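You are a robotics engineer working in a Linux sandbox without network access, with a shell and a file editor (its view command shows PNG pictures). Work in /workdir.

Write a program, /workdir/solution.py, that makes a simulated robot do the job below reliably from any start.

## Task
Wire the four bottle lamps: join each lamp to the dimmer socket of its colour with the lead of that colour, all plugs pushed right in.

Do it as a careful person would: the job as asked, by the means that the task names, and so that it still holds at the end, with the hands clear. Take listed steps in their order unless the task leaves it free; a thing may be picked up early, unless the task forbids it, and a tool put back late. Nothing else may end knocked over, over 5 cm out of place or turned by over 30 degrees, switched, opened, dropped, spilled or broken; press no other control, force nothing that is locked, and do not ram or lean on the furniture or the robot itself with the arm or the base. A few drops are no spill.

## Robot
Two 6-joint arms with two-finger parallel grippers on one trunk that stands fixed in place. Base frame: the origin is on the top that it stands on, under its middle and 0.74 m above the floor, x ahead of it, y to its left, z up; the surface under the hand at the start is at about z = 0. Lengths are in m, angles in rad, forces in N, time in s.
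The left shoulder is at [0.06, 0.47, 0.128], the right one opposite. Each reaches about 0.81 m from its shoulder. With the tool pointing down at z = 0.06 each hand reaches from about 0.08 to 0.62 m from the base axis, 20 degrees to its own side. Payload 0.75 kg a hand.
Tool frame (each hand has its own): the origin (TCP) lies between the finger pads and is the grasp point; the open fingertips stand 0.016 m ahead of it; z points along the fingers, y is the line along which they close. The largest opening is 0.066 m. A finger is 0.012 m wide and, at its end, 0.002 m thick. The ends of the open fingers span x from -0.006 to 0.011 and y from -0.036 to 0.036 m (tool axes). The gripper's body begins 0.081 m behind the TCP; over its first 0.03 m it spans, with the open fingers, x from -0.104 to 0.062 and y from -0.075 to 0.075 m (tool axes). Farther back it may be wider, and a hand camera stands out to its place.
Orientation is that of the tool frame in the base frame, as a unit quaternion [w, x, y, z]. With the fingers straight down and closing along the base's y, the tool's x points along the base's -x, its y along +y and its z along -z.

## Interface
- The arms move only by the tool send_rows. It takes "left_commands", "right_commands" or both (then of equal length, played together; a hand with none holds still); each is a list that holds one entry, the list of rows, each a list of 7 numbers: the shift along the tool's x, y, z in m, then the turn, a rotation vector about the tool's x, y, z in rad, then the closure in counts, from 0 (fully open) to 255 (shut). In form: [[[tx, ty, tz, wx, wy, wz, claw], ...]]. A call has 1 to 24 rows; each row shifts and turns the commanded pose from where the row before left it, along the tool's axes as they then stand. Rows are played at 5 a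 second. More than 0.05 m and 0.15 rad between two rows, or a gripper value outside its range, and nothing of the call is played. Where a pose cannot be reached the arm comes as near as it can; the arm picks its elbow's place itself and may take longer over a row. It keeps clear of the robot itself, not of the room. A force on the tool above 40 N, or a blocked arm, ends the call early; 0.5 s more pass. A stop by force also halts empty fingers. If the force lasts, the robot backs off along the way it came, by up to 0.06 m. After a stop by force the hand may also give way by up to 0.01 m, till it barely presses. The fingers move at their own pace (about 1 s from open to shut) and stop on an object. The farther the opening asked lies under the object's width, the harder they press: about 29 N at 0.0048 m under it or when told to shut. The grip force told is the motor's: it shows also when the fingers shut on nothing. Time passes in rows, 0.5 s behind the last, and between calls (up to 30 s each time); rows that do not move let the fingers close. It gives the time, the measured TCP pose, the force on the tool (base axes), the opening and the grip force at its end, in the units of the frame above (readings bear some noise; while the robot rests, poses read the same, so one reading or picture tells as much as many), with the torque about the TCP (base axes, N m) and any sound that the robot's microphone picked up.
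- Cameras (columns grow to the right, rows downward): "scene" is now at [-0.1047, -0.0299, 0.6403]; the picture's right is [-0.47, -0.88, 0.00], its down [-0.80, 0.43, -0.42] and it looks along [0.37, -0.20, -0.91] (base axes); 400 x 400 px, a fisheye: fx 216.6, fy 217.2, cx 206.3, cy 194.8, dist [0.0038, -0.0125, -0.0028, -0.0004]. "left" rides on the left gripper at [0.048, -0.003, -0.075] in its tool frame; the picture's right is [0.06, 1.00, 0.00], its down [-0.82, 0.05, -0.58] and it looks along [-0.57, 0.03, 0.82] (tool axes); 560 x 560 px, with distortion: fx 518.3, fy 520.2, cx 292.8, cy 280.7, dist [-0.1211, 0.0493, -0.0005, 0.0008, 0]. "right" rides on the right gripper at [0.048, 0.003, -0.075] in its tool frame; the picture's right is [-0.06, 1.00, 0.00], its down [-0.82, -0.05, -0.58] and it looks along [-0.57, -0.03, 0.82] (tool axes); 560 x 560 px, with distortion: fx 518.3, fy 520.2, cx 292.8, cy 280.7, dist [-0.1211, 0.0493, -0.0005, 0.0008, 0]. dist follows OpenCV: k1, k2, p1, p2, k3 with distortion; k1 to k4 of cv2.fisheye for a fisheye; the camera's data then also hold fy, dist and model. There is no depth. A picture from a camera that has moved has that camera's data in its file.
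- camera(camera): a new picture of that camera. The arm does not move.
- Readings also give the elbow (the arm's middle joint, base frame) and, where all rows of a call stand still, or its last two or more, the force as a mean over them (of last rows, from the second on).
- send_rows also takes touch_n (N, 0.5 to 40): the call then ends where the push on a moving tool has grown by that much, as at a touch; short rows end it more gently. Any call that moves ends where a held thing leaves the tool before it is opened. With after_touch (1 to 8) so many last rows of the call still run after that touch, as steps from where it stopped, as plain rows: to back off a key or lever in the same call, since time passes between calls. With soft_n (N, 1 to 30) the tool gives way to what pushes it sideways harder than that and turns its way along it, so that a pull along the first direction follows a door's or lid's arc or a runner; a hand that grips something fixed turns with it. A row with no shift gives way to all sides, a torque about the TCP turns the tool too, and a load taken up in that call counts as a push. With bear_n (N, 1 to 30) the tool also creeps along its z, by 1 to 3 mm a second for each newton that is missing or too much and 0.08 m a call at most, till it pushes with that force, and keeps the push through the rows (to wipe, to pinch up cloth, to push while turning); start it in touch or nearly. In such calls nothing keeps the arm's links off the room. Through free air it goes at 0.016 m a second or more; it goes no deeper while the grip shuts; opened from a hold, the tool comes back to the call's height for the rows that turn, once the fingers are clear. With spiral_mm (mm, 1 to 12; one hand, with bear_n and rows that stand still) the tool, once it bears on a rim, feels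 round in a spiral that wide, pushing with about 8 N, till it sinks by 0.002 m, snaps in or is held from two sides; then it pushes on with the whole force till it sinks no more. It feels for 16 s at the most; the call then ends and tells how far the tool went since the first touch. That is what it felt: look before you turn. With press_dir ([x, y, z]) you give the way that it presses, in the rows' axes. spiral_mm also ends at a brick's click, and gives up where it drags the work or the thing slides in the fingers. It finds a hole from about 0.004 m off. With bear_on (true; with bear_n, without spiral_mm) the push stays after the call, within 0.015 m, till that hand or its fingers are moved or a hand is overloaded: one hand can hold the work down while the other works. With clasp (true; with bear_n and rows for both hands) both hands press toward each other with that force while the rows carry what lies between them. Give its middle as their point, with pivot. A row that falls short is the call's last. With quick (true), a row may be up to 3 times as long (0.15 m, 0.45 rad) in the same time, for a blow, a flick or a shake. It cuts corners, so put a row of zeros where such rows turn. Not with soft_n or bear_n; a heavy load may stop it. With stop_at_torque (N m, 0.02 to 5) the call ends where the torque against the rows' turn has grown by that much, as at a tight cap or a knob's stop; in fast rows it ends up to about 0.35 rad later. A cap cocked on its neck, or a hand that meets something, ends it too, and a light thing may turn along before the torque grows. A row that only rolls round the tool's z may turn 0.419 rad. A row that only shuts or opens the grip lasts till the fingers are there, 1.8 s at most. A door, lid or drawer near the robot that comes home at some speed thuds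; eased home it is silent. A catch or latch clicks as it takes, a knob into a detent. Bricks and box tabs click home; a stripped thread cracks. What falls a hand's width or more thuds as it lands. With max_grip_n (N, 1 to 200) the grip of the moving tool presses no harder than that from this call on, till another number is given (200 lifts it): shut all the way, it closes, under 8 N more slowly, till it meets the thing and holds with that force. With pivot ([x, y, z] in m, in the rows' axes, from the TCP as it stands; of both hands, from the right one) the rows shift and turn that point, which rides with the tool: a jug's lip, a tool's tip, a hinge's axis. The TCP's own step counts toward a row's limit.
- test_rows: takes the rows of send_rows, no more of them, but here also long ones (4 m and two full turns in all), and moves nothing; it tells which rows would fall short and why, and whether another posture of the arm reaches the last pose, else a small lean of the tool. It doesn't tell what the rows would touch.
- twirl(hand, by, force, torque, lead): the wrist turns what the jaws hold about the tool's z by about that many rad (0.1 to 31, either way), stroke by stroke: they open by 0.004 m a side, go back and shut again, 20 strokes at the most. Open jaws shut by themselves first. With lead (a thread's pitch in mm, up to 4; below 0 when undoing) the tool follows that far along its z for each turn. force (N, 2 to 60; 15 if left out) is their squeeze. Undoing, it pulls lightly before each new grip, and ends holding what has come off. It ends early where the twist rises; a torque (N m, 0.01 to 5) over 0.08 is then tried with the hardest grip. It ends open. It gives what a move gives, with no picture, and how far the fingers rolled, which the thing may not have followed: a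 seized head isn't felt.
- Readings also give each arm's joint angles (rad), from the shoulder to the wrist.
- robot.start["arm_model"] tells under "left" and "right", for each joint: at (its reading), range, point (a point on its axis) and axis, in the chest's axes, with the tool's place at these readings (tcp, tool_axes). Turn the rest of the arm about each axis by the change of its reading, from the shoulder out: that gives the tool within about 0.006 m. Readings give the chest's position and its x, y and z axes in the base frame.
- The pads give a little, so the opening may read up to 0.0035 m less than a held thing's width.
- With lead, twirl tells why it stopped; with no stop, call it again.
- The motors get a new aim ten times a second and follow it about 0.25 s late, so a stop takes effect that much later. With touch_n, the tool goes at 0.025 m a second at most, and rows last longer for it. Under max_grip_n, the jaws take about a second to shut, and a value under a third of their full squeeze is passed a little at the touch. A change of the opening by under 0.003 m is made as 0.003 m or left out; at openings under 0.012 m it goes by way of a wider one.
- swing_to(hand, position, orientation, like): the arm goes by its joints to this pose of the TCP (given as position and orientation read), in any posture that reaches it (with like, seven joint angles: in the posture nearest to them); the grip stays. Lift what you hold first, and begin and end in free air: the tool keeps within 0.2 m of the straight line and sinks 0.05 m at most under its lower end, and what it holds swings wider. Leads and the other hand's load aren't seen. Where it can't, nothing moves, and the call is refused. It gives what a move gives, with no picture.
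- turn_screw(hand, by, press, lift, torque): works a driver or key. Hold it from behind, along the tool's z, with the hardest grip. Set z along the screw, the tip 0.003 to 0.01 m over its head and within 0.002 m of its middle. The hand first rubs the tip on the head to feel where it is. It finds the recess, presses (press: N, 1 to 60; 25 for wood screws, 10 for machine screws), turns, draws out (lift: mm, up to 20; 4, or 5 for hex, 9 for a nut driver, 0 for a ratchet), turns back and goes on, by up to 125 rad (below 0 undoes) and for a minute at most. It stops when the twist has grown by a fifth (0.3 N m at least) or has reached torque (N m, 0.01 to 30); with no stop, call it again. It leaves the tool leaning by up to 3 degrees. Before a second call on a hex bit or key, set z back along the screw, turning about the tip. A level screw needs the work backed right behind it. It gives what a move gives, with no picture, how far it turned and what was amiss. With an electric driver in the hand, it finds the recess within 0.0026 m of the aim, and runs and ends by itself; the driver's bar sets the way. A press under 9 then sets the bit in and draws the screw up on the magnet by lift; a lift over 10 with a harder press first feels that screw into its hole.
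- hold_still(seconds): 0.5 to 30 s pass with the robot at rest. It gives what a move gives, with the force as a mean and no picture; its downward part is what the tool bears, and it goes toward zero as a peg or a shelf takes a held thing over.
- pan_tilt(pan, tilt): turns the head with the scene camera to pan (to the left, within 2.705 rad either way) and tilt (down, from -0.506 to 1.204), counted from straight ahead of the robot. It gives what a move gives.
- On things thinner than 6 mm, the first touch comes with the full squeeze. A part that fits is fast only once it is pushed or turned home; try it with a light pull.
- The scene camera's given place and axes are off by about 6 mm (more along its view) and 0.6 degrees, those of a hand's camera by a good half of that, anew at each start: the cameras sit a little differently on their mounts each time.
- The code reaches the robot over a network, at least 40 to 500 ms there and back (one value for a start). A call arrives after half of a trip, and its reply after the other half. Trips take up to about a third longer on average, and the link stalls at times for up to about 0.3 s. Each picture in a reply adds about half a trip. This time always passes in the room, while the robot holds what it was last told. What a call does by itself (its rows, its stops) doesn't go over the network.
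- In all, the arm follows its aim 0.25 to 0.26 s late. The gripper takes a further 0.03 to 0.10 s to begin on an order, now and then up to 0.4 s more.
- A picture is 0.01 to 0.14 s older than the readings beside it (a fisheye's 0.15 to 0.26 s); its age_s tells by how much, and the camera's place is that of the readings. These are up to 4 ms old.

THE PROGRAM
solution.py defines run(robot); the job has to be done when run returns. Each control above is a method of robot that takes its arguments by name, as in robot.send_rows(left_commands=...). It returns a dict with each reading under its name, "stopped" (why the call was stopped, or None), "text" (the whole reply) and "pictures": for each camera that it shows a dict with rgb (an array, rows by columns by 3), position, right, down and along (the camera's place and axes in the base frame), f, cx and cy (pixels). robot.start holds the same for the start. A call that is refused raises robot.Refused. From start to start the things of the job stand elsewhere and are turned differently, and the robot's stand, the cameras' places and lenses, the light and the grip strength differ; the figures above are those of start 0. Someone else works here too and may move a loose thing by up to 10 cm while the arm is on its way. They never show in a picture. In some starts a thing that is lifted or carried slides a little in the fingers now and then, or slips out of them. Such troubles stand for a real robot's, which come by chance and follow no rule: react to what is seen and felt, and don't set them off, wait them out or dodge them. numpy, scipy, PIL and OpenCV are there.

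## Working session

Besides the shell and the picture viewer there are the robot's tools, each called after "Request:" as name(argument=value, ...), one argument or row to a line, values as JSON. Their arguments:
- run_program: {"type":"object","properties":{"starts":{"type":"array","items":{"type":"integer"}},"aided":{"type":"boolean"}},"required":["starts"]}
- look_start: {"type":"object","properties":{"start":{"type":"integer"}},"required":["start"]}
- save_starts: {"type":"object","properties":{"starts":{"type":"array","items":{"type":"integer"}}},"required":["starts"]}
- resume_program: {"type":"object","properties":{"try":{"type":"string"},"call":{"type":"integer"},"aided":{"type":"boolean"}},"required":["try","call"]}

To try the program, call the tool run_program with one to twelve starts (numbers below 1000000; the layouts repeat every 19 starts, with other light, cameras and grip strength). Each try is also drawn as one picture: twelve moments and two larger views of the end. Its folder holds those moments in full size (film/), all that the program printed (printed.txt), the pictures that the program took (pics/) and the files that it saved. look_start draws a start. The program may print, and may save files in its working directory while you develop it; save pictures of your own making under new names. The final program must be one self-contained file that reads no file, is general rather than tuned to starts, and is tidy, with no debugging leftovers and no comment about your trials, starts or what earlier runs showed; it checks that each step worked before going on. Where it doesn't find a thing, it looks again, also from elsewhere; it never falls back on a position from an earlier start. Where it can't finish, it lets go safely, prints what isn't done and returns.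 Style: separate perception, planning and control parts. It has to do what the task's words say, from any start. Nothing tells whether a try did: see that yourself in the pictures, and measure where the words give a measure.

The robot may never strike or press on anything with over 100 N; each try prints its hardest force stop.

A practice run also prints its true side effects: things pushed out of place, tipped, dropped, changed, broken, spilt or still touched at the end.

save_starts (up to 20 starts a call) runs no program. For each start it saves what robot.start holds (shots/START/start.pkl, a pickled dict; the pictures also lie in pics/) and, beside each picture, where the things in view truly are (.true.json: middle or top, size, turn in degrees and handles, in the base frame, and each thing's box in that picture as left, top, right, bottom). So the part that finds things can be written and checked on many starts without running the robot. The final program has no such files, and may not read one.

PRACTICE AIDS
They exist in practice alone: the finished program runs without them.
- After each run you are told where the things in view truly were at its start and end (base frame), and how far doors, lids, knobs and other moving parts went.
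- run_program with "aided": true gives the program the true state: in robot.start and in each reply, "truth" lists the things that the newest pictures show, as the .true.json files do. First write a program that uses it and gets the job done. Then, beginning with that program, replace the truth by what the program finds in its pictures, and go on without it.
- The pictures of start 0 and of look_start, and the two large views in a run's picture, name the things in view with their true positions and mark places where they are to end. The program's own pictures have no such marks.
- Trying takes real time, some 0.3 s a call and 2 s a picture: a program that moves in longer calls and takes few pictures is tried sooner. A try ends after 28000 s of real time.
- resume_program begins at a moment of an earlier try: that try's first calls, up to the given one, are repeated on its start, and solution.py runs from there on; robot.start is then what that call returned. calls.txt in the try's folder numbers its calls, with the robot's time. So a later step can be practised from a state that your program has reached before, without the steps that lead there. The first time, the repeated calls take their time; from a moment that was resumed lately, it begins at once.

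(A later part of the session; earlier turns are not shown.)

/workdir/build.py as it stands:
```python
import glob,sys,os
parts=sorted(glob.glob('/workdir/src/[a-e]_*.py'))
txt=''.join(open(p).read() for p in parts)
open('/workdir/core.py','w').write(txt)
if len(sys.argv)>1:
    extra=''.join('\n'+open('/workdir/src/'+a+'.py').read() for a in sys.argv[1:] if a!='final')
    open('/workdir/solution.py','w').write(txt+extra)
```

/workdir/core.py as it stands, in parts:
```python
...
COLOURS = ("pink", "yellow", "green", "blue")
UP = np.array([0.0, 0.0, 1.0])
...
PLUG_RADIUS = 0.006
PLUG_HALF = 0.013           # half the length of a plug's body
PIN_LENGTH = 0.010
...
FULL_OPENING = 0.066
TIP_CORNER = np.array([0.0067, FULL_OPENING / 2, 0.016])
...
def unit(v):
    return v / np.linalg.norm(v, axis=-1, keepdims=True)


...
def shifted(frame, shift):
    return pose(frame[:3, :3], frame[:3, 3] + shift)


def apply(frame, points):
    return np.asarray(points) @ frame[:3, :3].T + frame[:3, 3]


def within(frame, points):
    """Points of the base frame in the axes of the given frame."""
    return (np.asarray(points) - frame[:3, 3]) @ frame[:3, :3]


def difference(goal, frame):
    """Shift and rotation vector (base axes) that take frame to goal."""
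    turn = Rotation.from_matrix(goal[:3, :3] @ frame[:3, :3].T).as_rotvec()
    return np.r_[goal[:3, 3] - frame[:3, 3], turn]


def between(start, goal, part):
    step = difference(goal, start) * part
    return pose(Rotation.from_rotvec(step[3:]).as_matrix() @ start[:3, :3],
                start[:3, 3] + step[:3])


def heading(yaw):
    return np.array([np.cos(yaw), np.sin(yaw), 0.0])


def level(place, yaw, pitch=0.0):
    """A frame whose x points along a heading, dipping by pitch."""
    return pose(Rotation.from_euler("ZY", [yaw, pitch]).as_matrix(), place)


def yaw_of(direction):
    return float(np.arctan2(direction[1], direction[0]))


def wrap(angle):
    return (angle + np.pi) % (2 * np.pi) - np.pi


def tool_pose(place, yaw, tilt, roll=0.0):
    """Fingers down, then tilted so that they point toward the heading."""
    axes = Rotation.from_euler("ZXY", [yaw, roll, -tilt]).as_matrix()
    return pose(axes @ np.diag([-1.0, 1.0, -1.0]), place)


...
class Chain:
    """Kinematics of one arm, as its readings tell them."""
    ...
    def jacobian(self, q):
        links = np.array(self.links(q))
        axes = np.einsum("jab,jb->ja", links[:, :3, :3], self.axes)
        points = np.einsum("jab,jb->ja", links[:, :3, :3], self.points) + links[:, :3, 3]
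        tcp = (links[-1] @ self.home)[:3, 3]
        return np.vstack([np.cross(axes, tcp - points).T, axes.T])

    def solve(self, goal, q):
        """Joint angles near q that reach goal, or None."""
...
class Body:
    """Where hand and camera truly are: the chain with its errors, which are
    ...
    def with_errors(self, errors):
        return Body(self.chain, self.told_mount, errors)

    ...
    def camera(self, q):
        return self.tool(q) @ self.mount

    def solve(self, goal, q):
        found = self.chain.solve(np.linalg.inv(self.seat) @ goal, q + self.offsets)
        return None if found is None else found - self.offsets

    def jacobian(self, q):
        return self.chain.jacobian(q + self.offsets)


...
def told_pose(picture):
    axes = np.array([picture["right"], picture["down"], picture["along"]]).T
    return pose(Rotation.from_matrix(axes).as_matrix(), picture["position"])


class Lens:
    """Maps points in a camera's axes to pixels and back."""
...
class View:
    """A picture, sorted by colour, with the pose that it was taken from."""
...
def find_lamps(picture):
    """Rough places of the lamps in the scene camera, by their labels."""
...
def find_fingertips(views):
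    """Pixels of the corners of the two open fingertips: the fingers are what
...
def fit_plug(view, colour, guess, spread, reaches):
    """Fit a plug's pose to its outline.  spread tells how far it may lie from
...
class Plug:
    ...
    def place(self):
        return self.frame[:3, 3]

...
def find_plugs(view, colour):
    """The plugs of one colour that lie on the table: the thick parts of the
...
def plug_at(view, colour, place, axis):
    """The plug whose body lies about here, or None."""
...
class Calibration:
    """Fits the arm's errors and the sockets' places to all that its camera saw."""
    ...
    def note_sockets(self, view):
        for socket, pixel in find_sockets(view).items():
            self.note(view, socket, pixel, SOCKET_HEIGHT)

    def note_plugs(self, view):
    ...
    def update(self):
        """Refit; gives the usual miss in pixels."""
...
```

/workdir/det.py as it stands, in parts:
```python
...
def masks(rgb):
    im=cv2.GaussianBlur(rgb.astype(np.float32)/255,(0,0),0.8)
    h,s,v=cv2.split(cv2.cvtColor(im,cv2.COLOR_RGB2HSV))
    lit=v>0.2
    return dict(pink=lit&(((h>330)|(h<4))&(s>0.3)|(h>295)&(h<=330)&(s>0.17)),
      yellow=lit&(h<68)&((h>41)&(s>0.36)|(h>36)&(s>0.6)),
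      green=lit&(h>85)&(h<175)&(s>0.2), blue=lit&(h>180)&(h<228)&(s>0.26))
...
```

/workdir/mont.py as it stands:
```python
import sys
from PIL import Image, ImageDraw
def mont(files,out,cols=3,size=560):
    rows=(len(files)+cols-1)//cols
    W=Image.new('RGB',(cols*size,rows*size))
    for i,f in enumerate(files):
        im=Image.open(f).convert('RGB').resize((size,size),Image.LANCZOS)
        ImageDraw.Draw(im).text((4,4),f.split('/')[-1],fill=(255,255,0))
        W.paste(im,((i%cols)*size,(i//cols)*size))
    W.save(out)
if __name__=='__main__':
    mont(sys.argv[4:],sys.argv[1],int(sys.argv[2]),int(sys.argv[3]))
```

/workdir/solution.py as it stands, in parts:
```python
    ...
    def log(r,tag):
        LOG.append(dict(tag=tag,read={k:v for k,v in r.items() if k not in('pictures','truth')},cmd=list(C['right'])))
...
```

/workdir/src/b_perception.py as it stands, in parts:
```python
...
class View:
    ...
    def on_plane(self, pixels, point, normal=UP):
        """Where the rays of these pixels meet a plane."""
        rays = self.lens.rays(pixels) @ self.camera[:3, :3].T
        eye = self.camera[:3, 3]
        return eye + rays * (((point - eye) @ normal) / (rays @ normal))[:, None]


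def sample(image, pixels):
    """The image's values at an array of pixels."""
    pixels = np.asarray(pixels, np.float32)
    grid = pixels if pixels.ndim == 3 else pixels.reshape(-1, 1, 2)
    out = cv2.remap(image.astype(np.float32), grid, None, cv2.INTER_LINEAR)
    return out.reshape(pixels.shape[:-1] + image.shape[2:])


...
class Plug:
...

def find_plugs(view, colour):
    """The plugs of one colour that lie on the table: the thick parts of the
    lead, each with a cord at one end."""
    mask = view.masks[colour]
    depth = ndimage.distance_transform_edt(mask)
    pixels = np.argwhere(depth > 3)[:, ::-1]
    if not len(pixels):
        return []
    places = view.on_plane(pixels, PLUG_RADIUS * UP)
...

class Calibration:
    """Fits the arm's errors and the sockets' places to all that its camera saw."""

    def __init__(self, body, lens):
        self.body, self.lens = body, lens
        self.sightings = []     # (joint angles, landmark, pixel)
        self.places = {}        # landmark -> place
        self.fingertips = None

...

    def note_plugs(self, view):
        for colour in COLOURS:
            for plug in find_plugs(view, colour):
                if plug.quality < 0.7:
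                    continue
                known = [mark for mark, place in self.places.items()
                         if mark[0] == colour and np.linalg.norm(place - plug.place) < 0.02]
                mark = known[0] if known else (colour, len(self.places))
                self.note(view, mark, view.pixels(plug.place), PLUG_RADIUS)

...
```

```bash
cd /workdir/src && cat > c_planning.py <<'EOF'

# --------------------------------------------------------------------------
# Planning
# --------------------------------------------------------------------------

WAIST_LIMIT = 1.32          # beyond this turn the arm meets the robot's own frame
PLUG_TILT = np.radians(40)  # lean of the hand that keeps it off the bottles


def box_points(x, y, z, step=0.014):
    grids = [np.linspace(lo, hi, int(np.ceil((hi - lo) / step)) + 1) for lo, hi in (x, y, z)]
    points = np.stack(np.meshgrid(*grids, indexing="ij"), -1)
    shell = np.ones(points.shape[:3], bool)
    shell[1:-1, 1:-1, 1:-1] = False
    return points[shell]


HAND_BODY = np.vstack([
    box_points((-0.03, 0.03), (-0.075, 0.075), (-0.111, -0.081)),      # finger rail
    box_points((0.03, 0.062), (-0.025, 0.025), (-0.111, -0.075)),      # camera
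    box_points((-0.104, -0.03), (-0.023, 0.023), (-0.14, -0.092)),     # bracket
    box_points((-0.115, -0.104), (-0.023, 0.023), (-0.14, -0.115)),
    box_points((-0.04, 0.04), (-0.04, 0.04), (-0.24, -0.125), 0.027)])  # wrist


def finger_points(opening):
    """Points on both fingers, which are wedges."""
    points = []
    for back in (0.0, 0.005, 0.01, 0.017, 0.025, 0.035, 0.048, 0.062, 0.078):
        for x in np.linspace(-0.003 - 0.25 * back, 0.007 + 0.2 * back, 3):
            for y in (0.0, 0.002 + 0.42 * back):
                points += [(x, side * (opening / 2 + y), TIP_CORNER[2] - back) for side in (-1, 1)]
    return np.array(points)


def gripping(place, yaw, tilt, gap=0.0005):
    """The tool's pose whose fingertips stand on the table about this place."""
    tool = tool_pose((0, 0, 0), yaw, tilt)
    tips = apply(tool, [(-0.003, 0, TIP_CORNER[2]), (TIP_CORNER[0], 0, TIP_CORNER[2])])
    pad = apply(tool, (0.002, 0, 0.012))
    return shifted(tool, (place[0] - pad[0], place[1] - pad[1], gap - tips[:, 2].min()))


class Room:
    """What the hand has to keep clear of."""

    BOTTLE_BACK = 0.035     # from a lamp's socket to its axis
    BOTTLE = ([0.0, 0.145, 0.19, 0.21], [0.032, 0.032, 0.016, 0.016])   # heights, radii
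    ROW_HEIGHT = 0.066

    def __init__(self, lamp_sockets, shoulder, doubt):
        middle = lamp_sockets.mean(0) * [1, 1, 0]
        along = np.linalg.svd((lamp_sockets - middle)[:, :2])[2][0]
        inward = np.array([along[1], -along[0], 0.0])
        self.yaw = yaw_of(inward * np.sign(inward @ (middle - shoulder)))
        self.row = level(middle, self.yaw)
        self.lamps = within(self.row, lamp_sockets)[:, :2] + [self.BOTTLE_BACK, 0]
        self.ends = self.lamps[:, 1].min() - 0.036, self.lamps[:, 1].max() + 0.036
        self.doubt = doubt
        self.plugged = []

    def clearance(self, points):
        """Distance of each point from the nearest thing, but for the table."""
        x, y, z = within(self.row, points).T
        outside = np.array([-x, np.maximum(self.ends[0] - y, y - self.ends[1]), z - self.ROW_HEIGHT])
        nearest = np.linalg.norm(np.maximum(outside, 0), axis=0) + np.minimum(outside.max(0), 0)
        radial = np.hypot(x[:, None] - self.lamps[:, 0], y[:, None] - self.lamps[:, 1]).min(1)
        bottles = np.maximum(radial - np.interp(z, *self.BOTTLE), z - self.BOTTLE[0][-1])
        nearest = np.minimum(nearest, bottles)
        for socket in self.plugged:
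            sx, sy, sz = within(self.row, socket)
            beyond = np.maximum(sx - 3 * PLUG_HALF - x, 0)
            nearest = np.minimum(nearest, np.linalg.norm([beyond, y - sy, z - sz], axis=0) - PLUG_RADIUS)
        return nearest - self.doubt

    def admits(self, tool, opening, margin=0.004):
        body, fingers = apply(tool, HAND_BODY), apply(tool, finger_points(opening))
        return (body[:, 2].min() > 0.012 and self.clearance(body).min() > margin + 0.004
                and self.clearance(fingers).min() > margin)


def steps(start, goal, shift, turn):
    """Poses on the straight way from start to goal, at most so far apart."""
    gap = difference(goal, start)
    count = int(np.ceil(max(np.linalg.norm(gap[:3]) / shift, np.linalg.norm(gap[3:]) / turn, 1e-6)))
    return [between(start, goal, (k + 1) / count) for k in range(count)]


def trace(body, q, poses):
    """Joint angles for each pose in turn, or None if the arm can't follow."""
    chain, out = body.chain, []
    for goal in poses:
        found = body.solve(goal, q)
        if (found is None or np.abs(found - q).max() > 0.6 or abs(found[0]) > WAIST_LIMIT
                or (found < chain.low + 0.04).any() or (found > chain.high - 0.04).any()
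                or found[2] < 0.35 or found[4] < 0.12):
            return None
        q = found
        out.append(q)
    return out


def posture(body, goal):
    """Joint angles that reach the pose with the elbow up, or None."""
    wrist = apply(goal, (0, 0, -0.2)) - body.chain.points[1]
    q = np.array([yaw_of(wrist), 0.2, 1.7, 0.0, 1.2, 0.0])
    q[5] = wrap(q[0] - yaw_of(goal[:3, 1]) + np.pi / 2)
    found = trace(body, q, steps(body.tool(q), goal, 0.1, 0.2))
    return found and found[-1]


def route(body, room, q, goal, opening):
    """A free way to the goal: straight, else by way of poses farther off the row."""
    start = body.tool(q)
    back = -heading(room.yaw)

    def retreats(tool):
        yield []
        for away, up in ((0.0, 0.04), (0.04, 0.04), (0.08, 0.06), (0.0, 0.25 - tool[2, 3])):
            yield [shifted(tool, away * back + up * UP)]

    middle = apply(room.row, (-0.17, 0, 0.14))
    hubs = [], [tool_pose(middle, room.yaw, 0.2)]
    ways = [a + hub + b for hub in hubs for a in retreats(start) for b in retreats(goal)]
    margin = 0.004 if room.admits(start, opening) else -0.004
    for way in sorted(ways, key=len):
        corners = [start] + way + [goal]
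        poses = [p for a, b in zip(corners, corners[1:]) for p in steps(a, b, 0.025, 0.11)]
        if all(room.admits(p, opening, margin) for p in poses) and trace(body, q, poses):
            return corners[1:]
    return None


def viewpoints(body, room, target, distance, tilts, turns=(0,), roll=0.0):
    """Tool poses from which the camera looks at the target, the best first."""
    options = [(abs(extra) / 15 + i + j, turn + extra, tilt)
               for extra in (0, 15, -15, 30, -30, 45, -45, 60, -60)
               for i, tilt in enumerate(tilts) for j, turn in enumerate(turns)]
    for _, turn, tilt in sorted(options):
        tool = tool_pose((0, 0, 0), room.yaw + np.radians(turn), np.radians(tilt), np.radians(roll))
        tool = shifted(tool, target - apply(tool @ body.mount, (0, 0, distance)))
        if tool[2, 3] > 0.06 and room.admits(tool, FULL_OPENING, 0.015) and posture(body, tool) is not None:
            yield tool

EOF
cat > d_control.py <<'EOF'

# --------------------------------------------------------------------------
# Control
# --------------------------------------------------------------------------

class Setback(Exception):
    """A step did not work; the job goes on from a new look."""


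class Arm:
    """Moves one arm by its true poses, making up for its joints' friction."""

    PLAY = np.array([3.0, 12.5, 7.5, 3.0, 4.0, 3.0]) * 1e-3     # half of each joint's dead band

    def __init__(self, robot, side):
        self.robot, self.side = robot, side
        self.chain = Chain(robot.start, side)
        picture = robot.start["pictures"][side]
        self.lens = Lens(picture)
        self.body = Body(self.chain, np.linalg.inv(self.chain.home) @ told_pose(picture))
        self.read(robot.start)
        self.aim = self.q.copy()        # the commanded pose, as joint angles
        self.lead = np.zeros(6)         # middle of each dead band
        self.opening = FULL_OPENING

    def read(self, reply):
        q = np.array(reply[self.side + "_joint angles"])[self.chain.used]
        miss = reply[self.side + "_position"] - self.chain.tool(q)[:3, 3]
        self.q = q + np.linalg.pinv(self.chain.jacobian(q)[:3]) @ miss
        self.width = reply[self.side + "_gripper_width"]
        self.reply = reply

    @property
    def tool(self):
        return self.body.tool(self.q)

    def look(self):
        picture = self.robot.camera(camera=self.side)["pictures"][self.side]
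        q = self.chain.solve(told_pose(picture) @ np.linalg.inv(self.body.told_mount), self.q)
        if q is not None and np.abs(q - self.q).max() < 0.05:
            self.q = q
        return View(picture, self.body.camera(self.q), self.q)

    def rows(self, aims):
        claw = int(round(255 * (1 - self.opening / FULL_OPENING)))
        poses = self.chain.tool(np.array([self.aim] + list(aims)))
        moves = np.linalg.inv(poses[:-1]) @ poses[1:]
        turns = Rotation.from_matrix(moves[:, :3, :3]).as_rotvec()
        return {self.side + "_commands": [[row + [claw] for row in np.c_[moves[:, :3, 3], turns].tolist()]]}

    def play(self, aims, **options):
        """Command these joint angles, one set a row."""
        for first in range(0, len(aims), 24):
            part = aims[first:first + 24]
            self.read(self.robot.send_rows(**self.rows(part), **options))
            if self.reply["stopped"] or "out of reach" in self.reply["text"]:
                self.aim = self.q.copy()
                self.lead = np.zeros(6)
                raise Setback("the arm was stopped: %s" % (self.reply["stopped"] or "out of reach"))
            self.aim = part[-1]

    def follow(self, path, load=np.zeros(6), learn=True):
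        """Go through these joint angles; load is added to the commands."""
        before, aims = self.q, []
        way = np.zeros(6)
        for last, q in zip([before] + path, path):
            way = np.where(np.abs(q - last) > 3e-4, np.sign(q - last), way)
            aims.append(q + self.lead + way * self.PLAY + load)
        self.play(aims)
        if learn:
            seen = self.aim - load - self.q - way * self.PLAY
            self.lead = np.where(way != 0, np.clip(seen, -0.03, 0.03), self.lead)

    def move(self, *goals, pace=0.025):
        """Go through these poses in straight lines, easing into the last."""
        corners = [self.tool, *goals]
        poses = [p for a, b in zip(corners, goals) for p in steps(a, b, pace, 0.11)]
        before = ([self.tool] + poses)[-2]
        poses[-1:] = [between(before, goals[-1], part) for part in (0.6, 0.9, 1.0)]
        path = trace(self.body, self.q, poses)
        if path is None:
            raise Setback("a pose is out of the arm's reach")
        self.follow(path)

    def settle(self, goal, point, near, tries=6):
        """Bring a point of the tool's frame to within near of where the goal has it."""
        for _ in range(tries):
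            error = difference(goal, self.tool)
            miss = apply(goal, point) - apply(self.tool, point)
            if np.linalg.norm(miss) < near and np.linalg.norm(error[3:]) < 0.02:
                break
            self.follow([self.body.solve(goal, self.q)])
        return apply(goal, point) - apply(self.tool, point)

    def set_fingers(self, opening, **options):
        self.opening = opening
        self.play([self.aim] * 2, **options)

EOF
cat > dev.py <<'EOF'
import pickle as _pickle, time as _time
np.set_printoptions(precision=2, suppress=True, linewidth=200)
LOG = []
def note(tag, **kw):
    LOG.append(dict(tag=tag, **kw))
class Spy:
    def __init__(s, robot):
        s._r = robot; s.start = robot.start; s.Refused = robot.Refused; s.calls = []
    def __getattr__(s, name):
        f = getattr(s._r, name)
        def g(**kw):
            r = f(**kw)
            c = dict(r)
            if c.get('pictures'):
                c['pictures'] = {k: {a: (cv2.imencode('.png', b)[1] if a == 'rgb' else b) for a, b in p.items()} for k, p in c['pictures'].items()}
            s.calls.append((name, kw, c)); note('call', n=len(s.calls), name=name)
            return r
        return g
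def spied(fn):
    def run(robot):
        spy = Spy(robot)
        try:
            fn(spy)
        finally:
            _pickle.dump(dict(start=robot.start, calls=spy.calls, log=LOG), open('log.pkl', 'wb'))
    return run
EOF
cat > x1.py <<'EOF'
def prepare(robot):
    lamps = find_lamps(robot.start['pictures']['scene'])
    arm = Arm(robot, 'right'); sh = arm.chain.points[1]
    room = Room(lamps, sh, 0.02)
    cal = Calibration(arm.body, arm.lens)
    def goto(goal):
        way = route(arm.body, room, arm.q, goal, arm.opening)
        if way is None: raise Setback('no route')
        arm.move(*way)
    views = []
    def see(target, dist, tilts, turns=(0,), roll=0):
        t = next(viewpoints(arm.body, room, target, dist, tilts, turns, roll), None)
        if t is None: print('no view', target); return
        goto(t); v = arm.look(); cal.note_sockets(v); views.append(v)
    for y in np.linspace(room.ends[0] + 0.04, room.ends[1] - 0.04, 4):
        see(apply(room.row, (-0.07, y, 0)), 0.36, (0, 10, 20))
    cal.fingertips = find_fingertips(views)
    print('tips', cal.fingertips.ravel(), cal.update()); arm.body = cal.body
    S = cal.places
    room = Room(np.array([p for k, p in S.items() if k[1] == 'lamp']), sh, 0.01)
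    ys = np.linspace(room.ends[1] - 0.07, room.ends[0] + 0.07, 5)
    for y, turn, roll in zip(ys, (20, -10, 15, -15, 0), (0, -12, 12, -8, 12)):
        see(apply(room.row, (-0.02, y, 0.03)), 0.22, (35, 28, 20), (turn,), roll)
    cal.fingertips = find_fingertips(views)
    print('tips', cal.fingertips.ravel(), cal.update())
    for v in views:
        v.camera = cal.body.camera(v.joints); cal.note_plugs(v)
    print(cal.update(), len(cal.sightings)); arm.body = cal.body
    e = cal.body.errors; print(np.degrees(e[:6]), e[6:9] * 1000, np.degrees(e[9:12]), e[12:15] * 1000, np.degrees(e[15:]))
    room = Room(np.array([p for k, p in cal.places.items() if k[1] == 'lamp']), sh, 0.0)
    note('cal', errors=e, places=dict(cal.places), sightings=list(cal.sightings), tips=cal.fingertips)
    plugs = {}
    for v in views[:4]:
        v.camera = cal.body.camera(v.joints)
        for c in COLOURS:
            for p in find_plugs(v, c): plugs.setdefault(c, []).append(p)
    return arm, cal, room, goto, plugs

def grasp(arm, cal, room, goto, plug):
    g = gripping(plug.place, plug.yaw, PLUG_TILT)
    goto(shifted(g, 0.05 * UP - 0.025 * heading(plug.yaw)))
    v = arm.look(); ps = find_plugs(v, plug.colour); p2 = min(ps, key=lambda p: np.linalg.norm(p.place - plug.place))
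    print('relook', (p2.place - plug.place) * 1000, np.degrees(p2.yaw - plug.yaw), p2.quality); plug = p2
    g = gripping(plug.place, plug.yaw, PLUG_TILT)
    arm.opening = 0.026
    arm.move(shifted(g, 0.018 * UP)); tip = (0.002, 0, 0.014)
    print('hover', (apply(g, tip) - apply(arm.tool, tip)) * 1000)
    v = arm.look(); p2 = plug_at(v, plug.colour, plug.place, heading(plug.yaw))
    if p2: print('relook', (p2.place - plug.place) * 1000, np.degrees(p2.yaw - plug.yaw), p2.quality); plug = p2
    g = gripping(plug.place, plug.yaw, PLUG_TILT)
    arm.move(shifted(g, 0.003 * UP), pace=0.008); print('down', (apply(g, tip) - apply(arm.tool, tip)) * 1000)
    for k in range(4):
        m = arm.settle(g, tip, 0.0008, 1); print(' settle', m * 1000, arm.lead * 1000, arm.reply['right_force'])
    v = arm.look()
    arm.set_fingers(0.0); print('grip', arm.width, arm.reply['right_grasp_force'], (apply(g, tip) - apply(arm.tool, tip)) * 1000)
    held = np.linalg.inv(arm.tool) @ plug.frame
    print('held0', held[:3, 3] * 1000, held[:3, 0])
    v = arm.look()
    arm.move(shifted(arm.tool, 0.04 * UP - 0.01 * heading(room.yaw)), pace=0.012)
    return held

def inhand(arm, colour, held):
    v = arm.look()
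    f, qual = fit_plug(v, colour, arm.tool @ held, np.array([0.003, 0.002, 0.002, 0.1, 0.05]), [14, 5, 3])
    h = np.linalg.inv(arm.tool) @ f
    d = np.linalg.inv(held) @ h
    print('inhand', d[:3, 3] * 1000, np.degrees(Rotation.from_matrix(d[:3, :3]).as_rotvec()), round(qual, 2), arm.width)
    note('inhand', frame=f, camera=v.camera, colour=colour)
    return h
EOF
cat > x2.py <<'EOF'
@spied
def run(robot):
    arm, cal, room, goto, plugs = prepare(robot)
    colour = 'yellow'
    plug = max(plugs[colour], key=lambda p: p.place[1]); print(plug.place * 1000, np.degrees(plug.yaw))
    held = grasp(arm, cal, room, goto, plug)
    h = inhand(arm, colour, held)
    sock = cal.places[colour, 'dimmer']; ax = heading(room.yaw)
    for gap in (0.04, 0.02, 0.012, 0.006, 0.002):
        goal = level(sock - ax * (PLUG_HALF + PIN_LENGTH + gap), room.yaw) @ np.linalg.inv(h)
        pin = apply(h, (PLUG_HALF + PIN_LENGTH, 0, 0))
        arm.move(goal, pace=0.012); print('gap', gap, (apply(goal, pin) - apply(arm.tool, pin)) * 1000)
        for k in range(3):
            m = arm.settle(goal, pin, 0.0004, 1); print(' settle', m * 1000, arm.lead * 1000)
        inhand(arm, colour, held)
    for gap in np.arange(0, -0.031, -0.003):
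        goal = level(sock - ax * (PLUG_HALF + PIN_LENGTH + gap), room.yaw) @ np.linalg.inv(h)
        arm.follow([arm.body.solve(goal, arm.q)], learn=False)
        print('push', round(gap * 1000), (apply(arm.tool, pin) - sock) * 1000, (arm.aim - arm.q) * 1000, arm.reply['right_force'], arm.reply['text'][-200:] if 'click' in arm.reply['text'] else '')
    print(arm.reply['text'])
    arm.look()
    arm.set_fingers(0.022)
    arm.move(shifted(arm.tool, 0.04 * UP - 0.03 * ax), pace=0.01); arm.look()
    arm.opening = FULL_OPENING
    goto(next(viewpoints(arm.body, room, sock, 0.16, (20, 30), (30,)))); arm.look()
EOF
cd /workdir && python3 build.py dev x1 x2 && cat > t_dry.py <<'EOF'
import pickle
from core import *
st=pickle.load(open('shots/0/start.pkl','rb'))
class R: start=st
arm=Arm(R,'right'); room=Room(find_lamps(st['pictures']['scene']),arm.chain.points[1],0.02)
print(room.row,room.ends,len(HAND_BODY))
np.set_printoptions(precision=3,suppress=True)
import time
q=arm.q
for y in np.linspace(room.ends[0] + 0.04, room.ends[1] - 0.04, 4):
    t0=time.time();t=next(viewpoints(arm.body,room,apply(room.row,(-0.07,y,0)),0.36,(0,10,20)))
    w=route(arm.body,room,q,t,0.066); q=posture(arm.body,t); print(t[:3,3],t[:3,2],q,len(w),time.time()-t0)
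ys = np.linspace(room.ends[1] - 0.07, room.ends[0] + 0.07, 5);room.doubt=0.01
for y, turn, roll in zip(ys, (20, -10, 15, -15, 0), (0, -12, 12, -8, 12)):
    t0=time.time();t=next(viewpoints(arm.body,room,apply(room.row,(-0.02,y,0.03)),0.22,(35,28,20),(turn,),roll))
    w=route(arm.body,room,q,t,0.066); q=posture(arm.body,t); print(t[:3,3],t[:3,2],q,len(w),time.time()-t0)
EOF
python3 t_dry.py
```

```text
[[ 0.99988349 -0.01526468  0.          0.43121557]
 [ 0.01526468  0.99988349  0.         -0.20766643]
 [ 0.          0.          1.          0.        ]
 [ 0.          0.          0.          1.        ]] (np.float64(-0.25237238885721547), np.float64(0.25164646584554196)) 516
[ 0.206 -0.414  0.221] [ 0.  0. -1.] [ 0.368 -0.681  2.179  0.     1.644  0.352] 1 0.018221378326416016
[ 0.204 -0.272  0.221] [ 0.  0. -1.] [ 0.941 -0.378  1.977  0.001  1.543  0.925] 1 0.016460657119750977
[ 0.202 -0.131  0.221] [ 0.  0. -1.] [1.175 0.027 1.564 0.001 1.551 1.158] 1 0.014147520065307617
[0.2   0.01  0.221] [ 0.  0. -1.] [1.288 0.553 0.788 0.001 1.801 1.272] 1 0.01287531852722168
[ 0.29  -0.066  0.072] [ 0.536  0.204 -0.819] [ 1.244  0.258  1.903 -0.746  0.708  1.392] 1 0.015949010848999023
[ 0.289 -0.084  0.07 ] [ 0.539 -0.259 -0.801] [ 1.301  0.467  1.585 -0.659  1.29   1.647] 1 0.014607906341552734
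[ 0.292 -0.246  0.072] [ 0.505  0.321 -0.801] [ 0.882 -0.248  2.553 -0.714  0.287  1.304] 1 0.016254425048828125
[ 0.294 -0.258  0.071] [ 0.528 -0.251 -0.811] [ 1.113  0.011  2.264 -0.761  1.01   1.78 ] 1 0.015314340591430664
[ 0.29  -0.396  0.072] [ 0.571  0.179 -0.801] [ 0.319 -0.603  2.803 -0.028  0.301  0.393] 2 0.024384498596191406
```

Request:
run_program(
  starts=[0],
  aided=true,
)

```text
start 0: the program crashed; ended at 32 s after 20 calls; force stops 0; side effects: none; picture: runs/006_start0/film.png
truly, at the start (base frame, m): pink lead middle [0.188, -0.016, 0.003]; yellow lead middle [0.223, -0.23, 0.004]; yellow plug middle [0.322, -0.27, 0.006], turned -75.0 degrees; blue lead middle [0.189, -0.156, 0.003]; blue plug middle [0.278, -0.227, 0.006], turned -103.0 degrees; green lead middle [0.262, -0.385, 0.003]; green plug middle [0.362, -0.331, 0.006], turned -87.0 degrees; green plug middle [0.367, -0.426, 0.006], turned -87.0 degrees; sorter base middle [0.315, 0.39, 0.051], turned -90.0 degrees; coin sorter leaflet middle [0.584, 0.39, 0.133], turned -90.0 degrees; green coin tube middle [0.208, 0.498, 0.035], turned 90.0 degrees; purple coin tube middle [0.208, 0.444, 0.035], turned 90.0 degrees; pink coin tube middle [0.208, 0.39, 0.035], turned 90.0 degrees; tube holder middle [0.208, 0.39, 0.007], turned -90.0 degrees; blue coin tube middle [0.208, 0.336, 0.035], turned 90.0 degrees; yellow coin tube middle [0.208, 0.282, 0.035], turned 90.0 degrees
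truly, at the end (base frame, m): pink lead middle [0.188, -0.016, 0.003]; yellow lead middle [0.223, -0.23, 0.004]; yellow plug middle [0.322, -0.27, 0.006], turned -75.0 degrees; blue lead middle [0.189, -0.156, 0.003]; blue plug middle [0.278, -0.227, 0.006], turned -103.0 degrees; green lead middle [0.262, -0.385, 0.003]; green plug middle [0.362, -0.331, 0.006], turned -87.0 degrees; sorter base middle [0.315, 0.39, 0.051], turned -90.0 degrees; coin sorter leaflet middle [0.584, 0.39, 0.133], turned -90.0 degrees; green coin tube middle [0.208, 0.498, 0.035], turned 90.0 degrees; purple coin tube middle [0.208, 0.444, 0.035], turned 90.0 degrees; pink coin tube middle [0.208, 0.39, 0.035], turned 90.0 degrees; tube holder middle [0.208, 0.39, 0.007], turned -90.0 degrees; blue coin tube middle [0.208, 0.336, 0.035], turned 90.0 degrees; yellow coin tube middle [0.208, 0.282, 0.035], turned 90.0 degrees; bottle-top hopper middle [0.235, 0.175, 0.028], turned 90.0 degrees
tips [148.5  198.   482.75 180.5 ] 0.07456311833271911
tips [148.5  198.   482.75 180.5 ] 0.17500690315958423
0.16323194341497071 39
[-0.   -0.31  0.47  0.42 -0.81 -4.03] [-4.17  0.36 -3.39] [-0.04 -0.14 -0.1 ] [ 0.   -0.   -0.36] [ 0.21  0.09 -0.  ]
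[ 320.44 -270.49    5.99] 14.811999209919266
Traceback (most recent call last):
  File "solution.py", line 809, in run
    fn(spy)
    ~~^^^^^
  File "solution.py", line 889, in run
    held = grasp(arm, cal, room, goto, plug)
  File "solution.py", line 855, in grasp
    v = arm.look(); ps = find_plugs(v, plug.colour); p2 = min(ps, key=lambda p: np.linalg.norm(p.place - plug.place))
                                                          ~~~^^^^^^^^^^^^^^^^^^^^^^^^^^^^^^^^^^^^^^^^^^^^^^^^^^^^^^^^
ValueError: min() iterable argument is empty
```

```bash
cd /workdir && cat > replay.py <<'EOF'
import pickle,cv2,numpy as np,sys,glob
class End(BaseException): pass
def load(run):
    return pickle.load(open(f'/workdir/runs/{run}/log.pkl','rb'))
def reply(c):
    c=dict(c)
    if c.get('pictures'): c['pictures']={k:{a:(cv2.imdecode(b,cv2.IMREAD_COLOR) if a=='rgb' else b) for a,b in p.items()} for k,p in c['pictures'].items()}
    return c
class Fake:
    class Refused(Exception): pass
    def __init__(s,run,stop=None):
        s.D=load(run); s.start=s.D['start']; s.i=0; s.stop=stop
    def __getattr__(s,name):
        def g(**kw):
            if s.i>=len(s.D['calls']) or s.i==s.stop: raise End()
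            n,k,c=s.D['calls'][s.i]; s.i+=1
            if n!=name: print('diverged at',s.i,n,name); raise End()
            return reply(c)
        return g
EOF
cat > last.py <<'EOF'
import sys,glob,re
from mont import mont
run=sys.argv[1]; a=int(sys.argv[2]); b=int(sys.argv[3]) if len(sys.argv)>3 else 10**6
fs=[f for f in sorted(glob.glob(f'/workdir/runs/{run}/pics/*.png'),key=lambda f:int(f.split('/')[-1].split('_')[0])) if a<=int(f.split('/')[-1].split('_')[0])<=b]
n=len(fs); cols=2 if n<=4 else 3 if n<=9 else 4 if n<=16 else 5
mont(fs[:25],'/workdir/view/m.png',cols,int(sys.argv[4]) if len(sys.argv)>4 else (560 if cols<=3 else 420 if cols==4 else 340))
EOF
python3 last.py 006_start0 2
```

```text
(no output)
```

View /workdir/view/m.png

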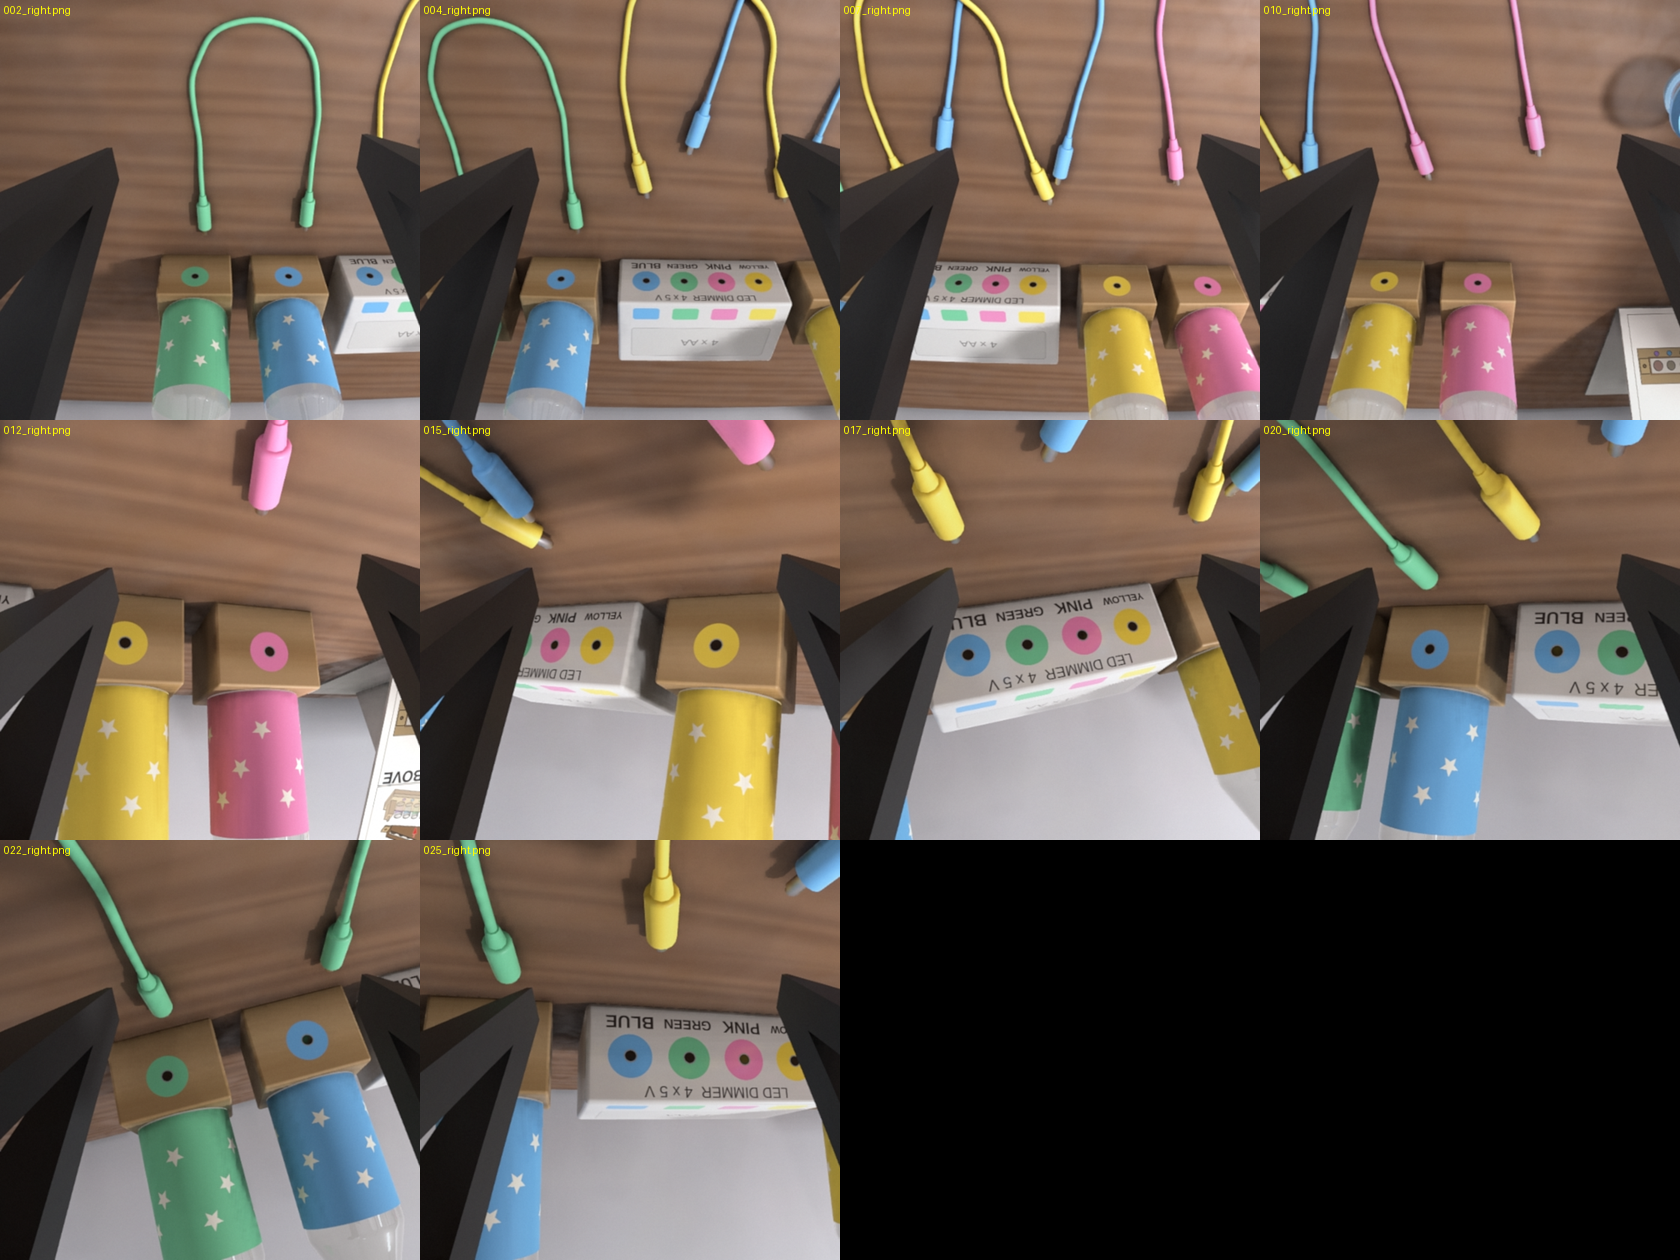

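```bash
cd /workdir && python3 - <<'EOF'
s=open('src/b_perception.py').read()
a=s.index('def find_plugs(view, colour):'); b=s.index('class Calibration:')
new='''def plug_scores(view, colour, places, yaws):
    """How much like a plug the picture looks at each place and heading: a
    thick body with nothing of its colour beside or ahead, and a thin cord behind."""
    axes = np.c_[np.cos(yaws), np.sin(yaws), np.zeros(len(yaws))][None]
    rays = unit(places - view.camera[:3, 3])[:, None]
    across = np.cross(axes, rays)
    sine = np.linalg.norm(across, axis=-1, keepdims=True)
    across = across / sine
    end = PLUG_HALF + PLUG_RADIUS * np.sqrt(1 - np.minimum(sine, 1) ** 2) / sine
    others = np.any([mask for name, mask in view.masks.items() if name != colour], 0)
    shade = np.maximum(view.masks[colour], 0.4 * others)

    def share(image, spots):
        points = np.stack([places[:, None] + along * axes + side * across for along, side in spots], 2)
        return sample(image, view.pixels(points).reshape(len(places), -1, 2)).reshape(points.shape[:3]).mean(2)

    body = share(shade, [(a, s) for a in (-0.011, -0.004, 0.004, 0.011) for s in (-0.0045, 0.0045)])
    cord = share(shade, [(-end - a, 0) for a in (0.002, 0.005, 0.008, 0.011)])
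    own = view.masks[colour]
    beside = share(own, [(a, s) for a in (-0.008, 0.0, 0.008) for s in (-0.008, 0.008)])
    neck = share(own, [(-end - a, s) for a in (0.003, 0.008) for s in (-0.0052, 0.0052)])
    ahead = share(own, [(end + a, s) for a in (0.003, 0.007) for s in (-0.002, 0.002)])
    return body + 0.5 * (cord - 1) - 0.6 * beside - 0.4 * neck - 0.4 * ahead


def find_plugs(view, colour):
    """The plugs of one colour that lie on the table."""
    depth = ndimage.distance_transform_edt(view.masks[colour])
    pixels = np.argwhere(depth > 3)[:, ::-1]
    if not len(pixels):
        return []
    places = view.on_plane(pixels, PLUG_RADIUS * UP)
    distance = within(view.camera, places)[:, 2]
    radius = depth[depth > 3] * distance / view.lens.focal[0]
    steep = view.camera[2, 3] > 0.2 * distance
    places = places[steep & (radius > 0.6 * PLUG_RADIUS) & (radius < 1.7 * PLUG_RADIUS)]
    places = places[np.unique(np.round(places[:, :2] / 0.0015), axis=0, return_index=True)[1]]
    if not len(places):
        return []
    yaws = np.radians(np.arange(0, 360, 10))
    scores = plug_scores(view, colour, places, yaws)
    plugs = []
    while scores.max() > 0.6 and len(plugs) < 4:
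        i, j = np.unravel_index(scores.argmax(), scores.shape)
        plug = plug_at(view, colour, level(places[i], yaws[j]))
        if plug and all(np.linalg.norm(plug.place - other.place) > 0.009 for other in plugs):
            plugs.append(plug)
        scores[np.linalg.norm(places - places[i], axis=1) < 0.01] = 0
    return plugs


def plug_at(view, colour, guess):
    """The plug that lies on the table about as guessed, or None."""
    spread = np.array([0.005, 0.005, 1e-4, 0.002, 0.2])
    scale = view.lens.focal[0] / np.linalg.norm(guess[:3, 3] - view.camera[:3, 3])
    reaches = [round(2 + 0.003 * scale), round(2 + 0.001 * scale), 2]
    frame, quality = fit_plug(view, colour, guess, spread, reaches)
    return Plug(colour, level(frame[:3, 3], yaw_of(frame[:3, 0])), quality) if quality > 0.4 else None


'''
open('src/b_perception.py','w').write(s[:a]+new+s[b:])
s=open('src/x1.py').read()
s=s.replace("plug_at(v, plug.colour, plug.place, heading(plug.yaw))","plug_at(v, plug.colour, plug.frame)")
open('src/x1.py','w').write(s)
EOF
python3 build.py dev x1 x2 && cat > t_plug.py <<'EOF'
import replay,time
from core import *
np.set_printoptions(precision=1,suppress=True)
D=replay.load('006_start0'); e=[l for l in D['log'] if l['tag']=='cal'][0]['errors']
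class R: start=D['start']
arm=Arm(R,'right'); arm.body=arm.body.with_errors(e)
for n,k,c in D['calls']:
    if n=='send_rows': arm.read(c)
    if n=='camera':
        R.camera=lambda camera:replay.reply(c); v=arm.look(); t=time.time()
        print([(p.colour,p.place[:2]*1000,round(np.degrees(p.yaw)),round(p.quality,2)) for col in COLOURS for p in find_plugs(v,col)],round(time.time()-t,2))
EOF
python3 t_plug.py
```

```text
[('green', array([ 363.1, -330.4]), 3, 0.85), ('green', array([ 368.7, -425.9]), 3, 0.84)] 0.96
[('yellow', array([ 322.7, -269.9]), 15, 0.84), ('green', array([ 363.1, -329.9]), 3, 0.82), ('blue', array([ 278.9, -227.1]), -13, 0.82), ('blue', array([ 498.9, -260.9]), -89, 0.55)] 0.72
[('pink', array([300.7, -34.8]), 15, 0.78), ('pink', array([ 498.5, -203.3]), -86, 0.92), ('yellow', array([ 324.1, -147. ]), 21, 0.82), ('yellow', array([ 498.3, -159.4]), 99, 0.9), ('blue', array([ 277.7, -226.7]), -15, 0.59), ('blue', array([ 302.3, -130.1]), -10, 0.84)] 1.06
[('pink', array([275.1,  58. ]), 15, 0.74), ('pink', array([300.6, -34.3]), 16, 0.81), ('yellow', array([ 306.7, -150.4]), 6, 0.51), ('blue', array([ 299.8, -129.7]), -14, 0.43)] 0.93
[('pink', array([300.6, -33.8]), 15, 0.81), ('pink', array([486.,  37.]), -165, 0.51), ('pink', array([507.4,  67.5]), -155, 0.49), ('pink', array([475.6,  46.8]), -135, 0.47), ('yellow', array([530.8, -74.8]), -156, 0.41), ('yellow', array([520.9, -78.2]), -176, 0.41), ('yellow', array([478.8, -64.1]), -156, 0.46), ('yellow', array([488.4, -60.7]), -167, 0.5)] 0.46
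[('pink', array([ 521.8, -293.4]), 149, 0.54), ('yellow', array([ 323.8, -147.3]), 19, 0.62), ('yellow', array([480. , -85.9]), 174, 0.46), ('yellow', array([ 478.5, -103.3]), 148, 0.47), ('yellow', array([ 490.3, -109.6]), 155, 0.49), ('blue', array([ 301.8, -130.1]), -10, 0.84)] 0.46
[('pink', array([ 514.6, -146.1]), -167, 0.47), ('pink', array([ 480.9, -176.9]), -174, 0.47), ('pink', array([ 521. , -160.5]), -143, 0.46), ('pink', array([ 494.6, -152.7]), -155, 0.54), ('yellow', array([ 324.2, -147.4]), 21, 0.85), ('yellow', array([ 322.5, -270. ]), 15, 0.85), ('yellow', array([ 481.3, -130.9]), -163, 0.56), ('yellow', array([511.1, -96. ]), -155, 0.5), ('green', array([ 480.1, -222.6]), 174, 0.49), ('green', array([ 497.1, -200. ]), -164, 0.51), ('green', array([ 490.5, -222.7]), -174, 0.47), ('green', array([ 485.6, -204.1]), -156, 0.49), ('blue', array([ 484.6, -250.8]), -164, 0.51), ('blue', array([ 492. , -270.5]), 179, 0.41), ('blue', array([ 497.3, -248.5]), -174, 0.47)] 0.72
[('yellow', array([ 322.8, -270. ]), 15, 0.85), ('green', array([ 363.6, -330.7]), 3, 0.85), ('green', array([ 369.4, -427.8]), 2, 0.56), ('green', array([ 486. , -234.1]), 165, 0.51), ('green', array([ 496.1, -236. ]), 173, 0.44), ('blue', array([ 484.1, -279.9]), 154, 0.5), ('blue', array([ 486.2, -369.6]), 166, 0.54), ('blue', array([ 490.5, -263.4]), -175, 0.5), ('blue', array([ 495.8, -284.4]), 163, 0.47)] 0.57
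[('green', array([ 363.7, -330.2]), 3, 0.85), ('green', array([ 369.1, -426.3]), 3, 0.82), ('green', array([ 484.8, -449.9]), 156, 0.53), ('green', array([ 489.4, -433.2]), -173, 0.51), ('blue', array([ 482.4, -334.2]), 172, 0.44), ('blue', array([ 482.2, -320.8]), -146, 0.5), ('blue', array([ 494.1, -314.1]), -156, 0.51), ('blue', array([ 510. , -308.4]), -163, 0.46)] 0.48
[('pink', array([ 488.3, -161.7]), -175, 0.44), ('yellow', array([ 322.8, -269.3]), 15, 0.87), ('yellow', array([ 494. , -112.9]), -154, 0.63), ('yellow', array([571. , -53.2]), 57, 0.54), ('green', array([ 363.4, -329.8]), 3, 0.85), ('green', array([ 488.4, -208.7]), 173, 0.44), ('blue', array([ 488.2, -256.2]), 163, 0.41), ('blue', array([ 487.5, -244.6]), -146, 0.53)] 0.59
```

```bash
cd /workdir && python3 - <<'EOF'
s=open('src/b_perception.py').read()
s=s.replace('''def find_plugs(view, colour):
    """The plugs of one colour that lie on the table."""''','''def find_plugs(view, colour, row):
    """The plugs of one colour that lie on the table in front of the row."""''')
s=s.replace('''    steep = view.camera[2, 3] > 0.2 * distance
    places = places[steep &''','''    in_front = (view.camera[2, 3] > 0.2 * distance) & (distance > 0) & (within(row, places)[:, 0] < 0)
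    places = places[in_front &''')
s=s.replace("def note_plugs(self, view):","def note_plugs(self, view, row):").replace("for plug in find_plugs(view, colour):","for plug in find_plugs(view, colour, row):")
open('src/b_perception.py','w').write(s)
s=open('src/x1.py').read()
s=s.replace("cal.note_plugs(v)","cal.note_plugs(v, room.row)").replace("find_plugs(v, c)","find_plugs(v, c, room.row)").replace("find_plugs(v, plug.colour)","find_plugs(v, plug.colour, room.row)")
open('src/x1.py','w').write(s)
s=open('src/x2.py').read()
s=s.replace("plug = max(plugs[colour]","plug = min(plugs[colour]")
open('src/x2.py','w').write(s)
EOF
python3 build.py dev x1 x2
```

```text
(no output)
```

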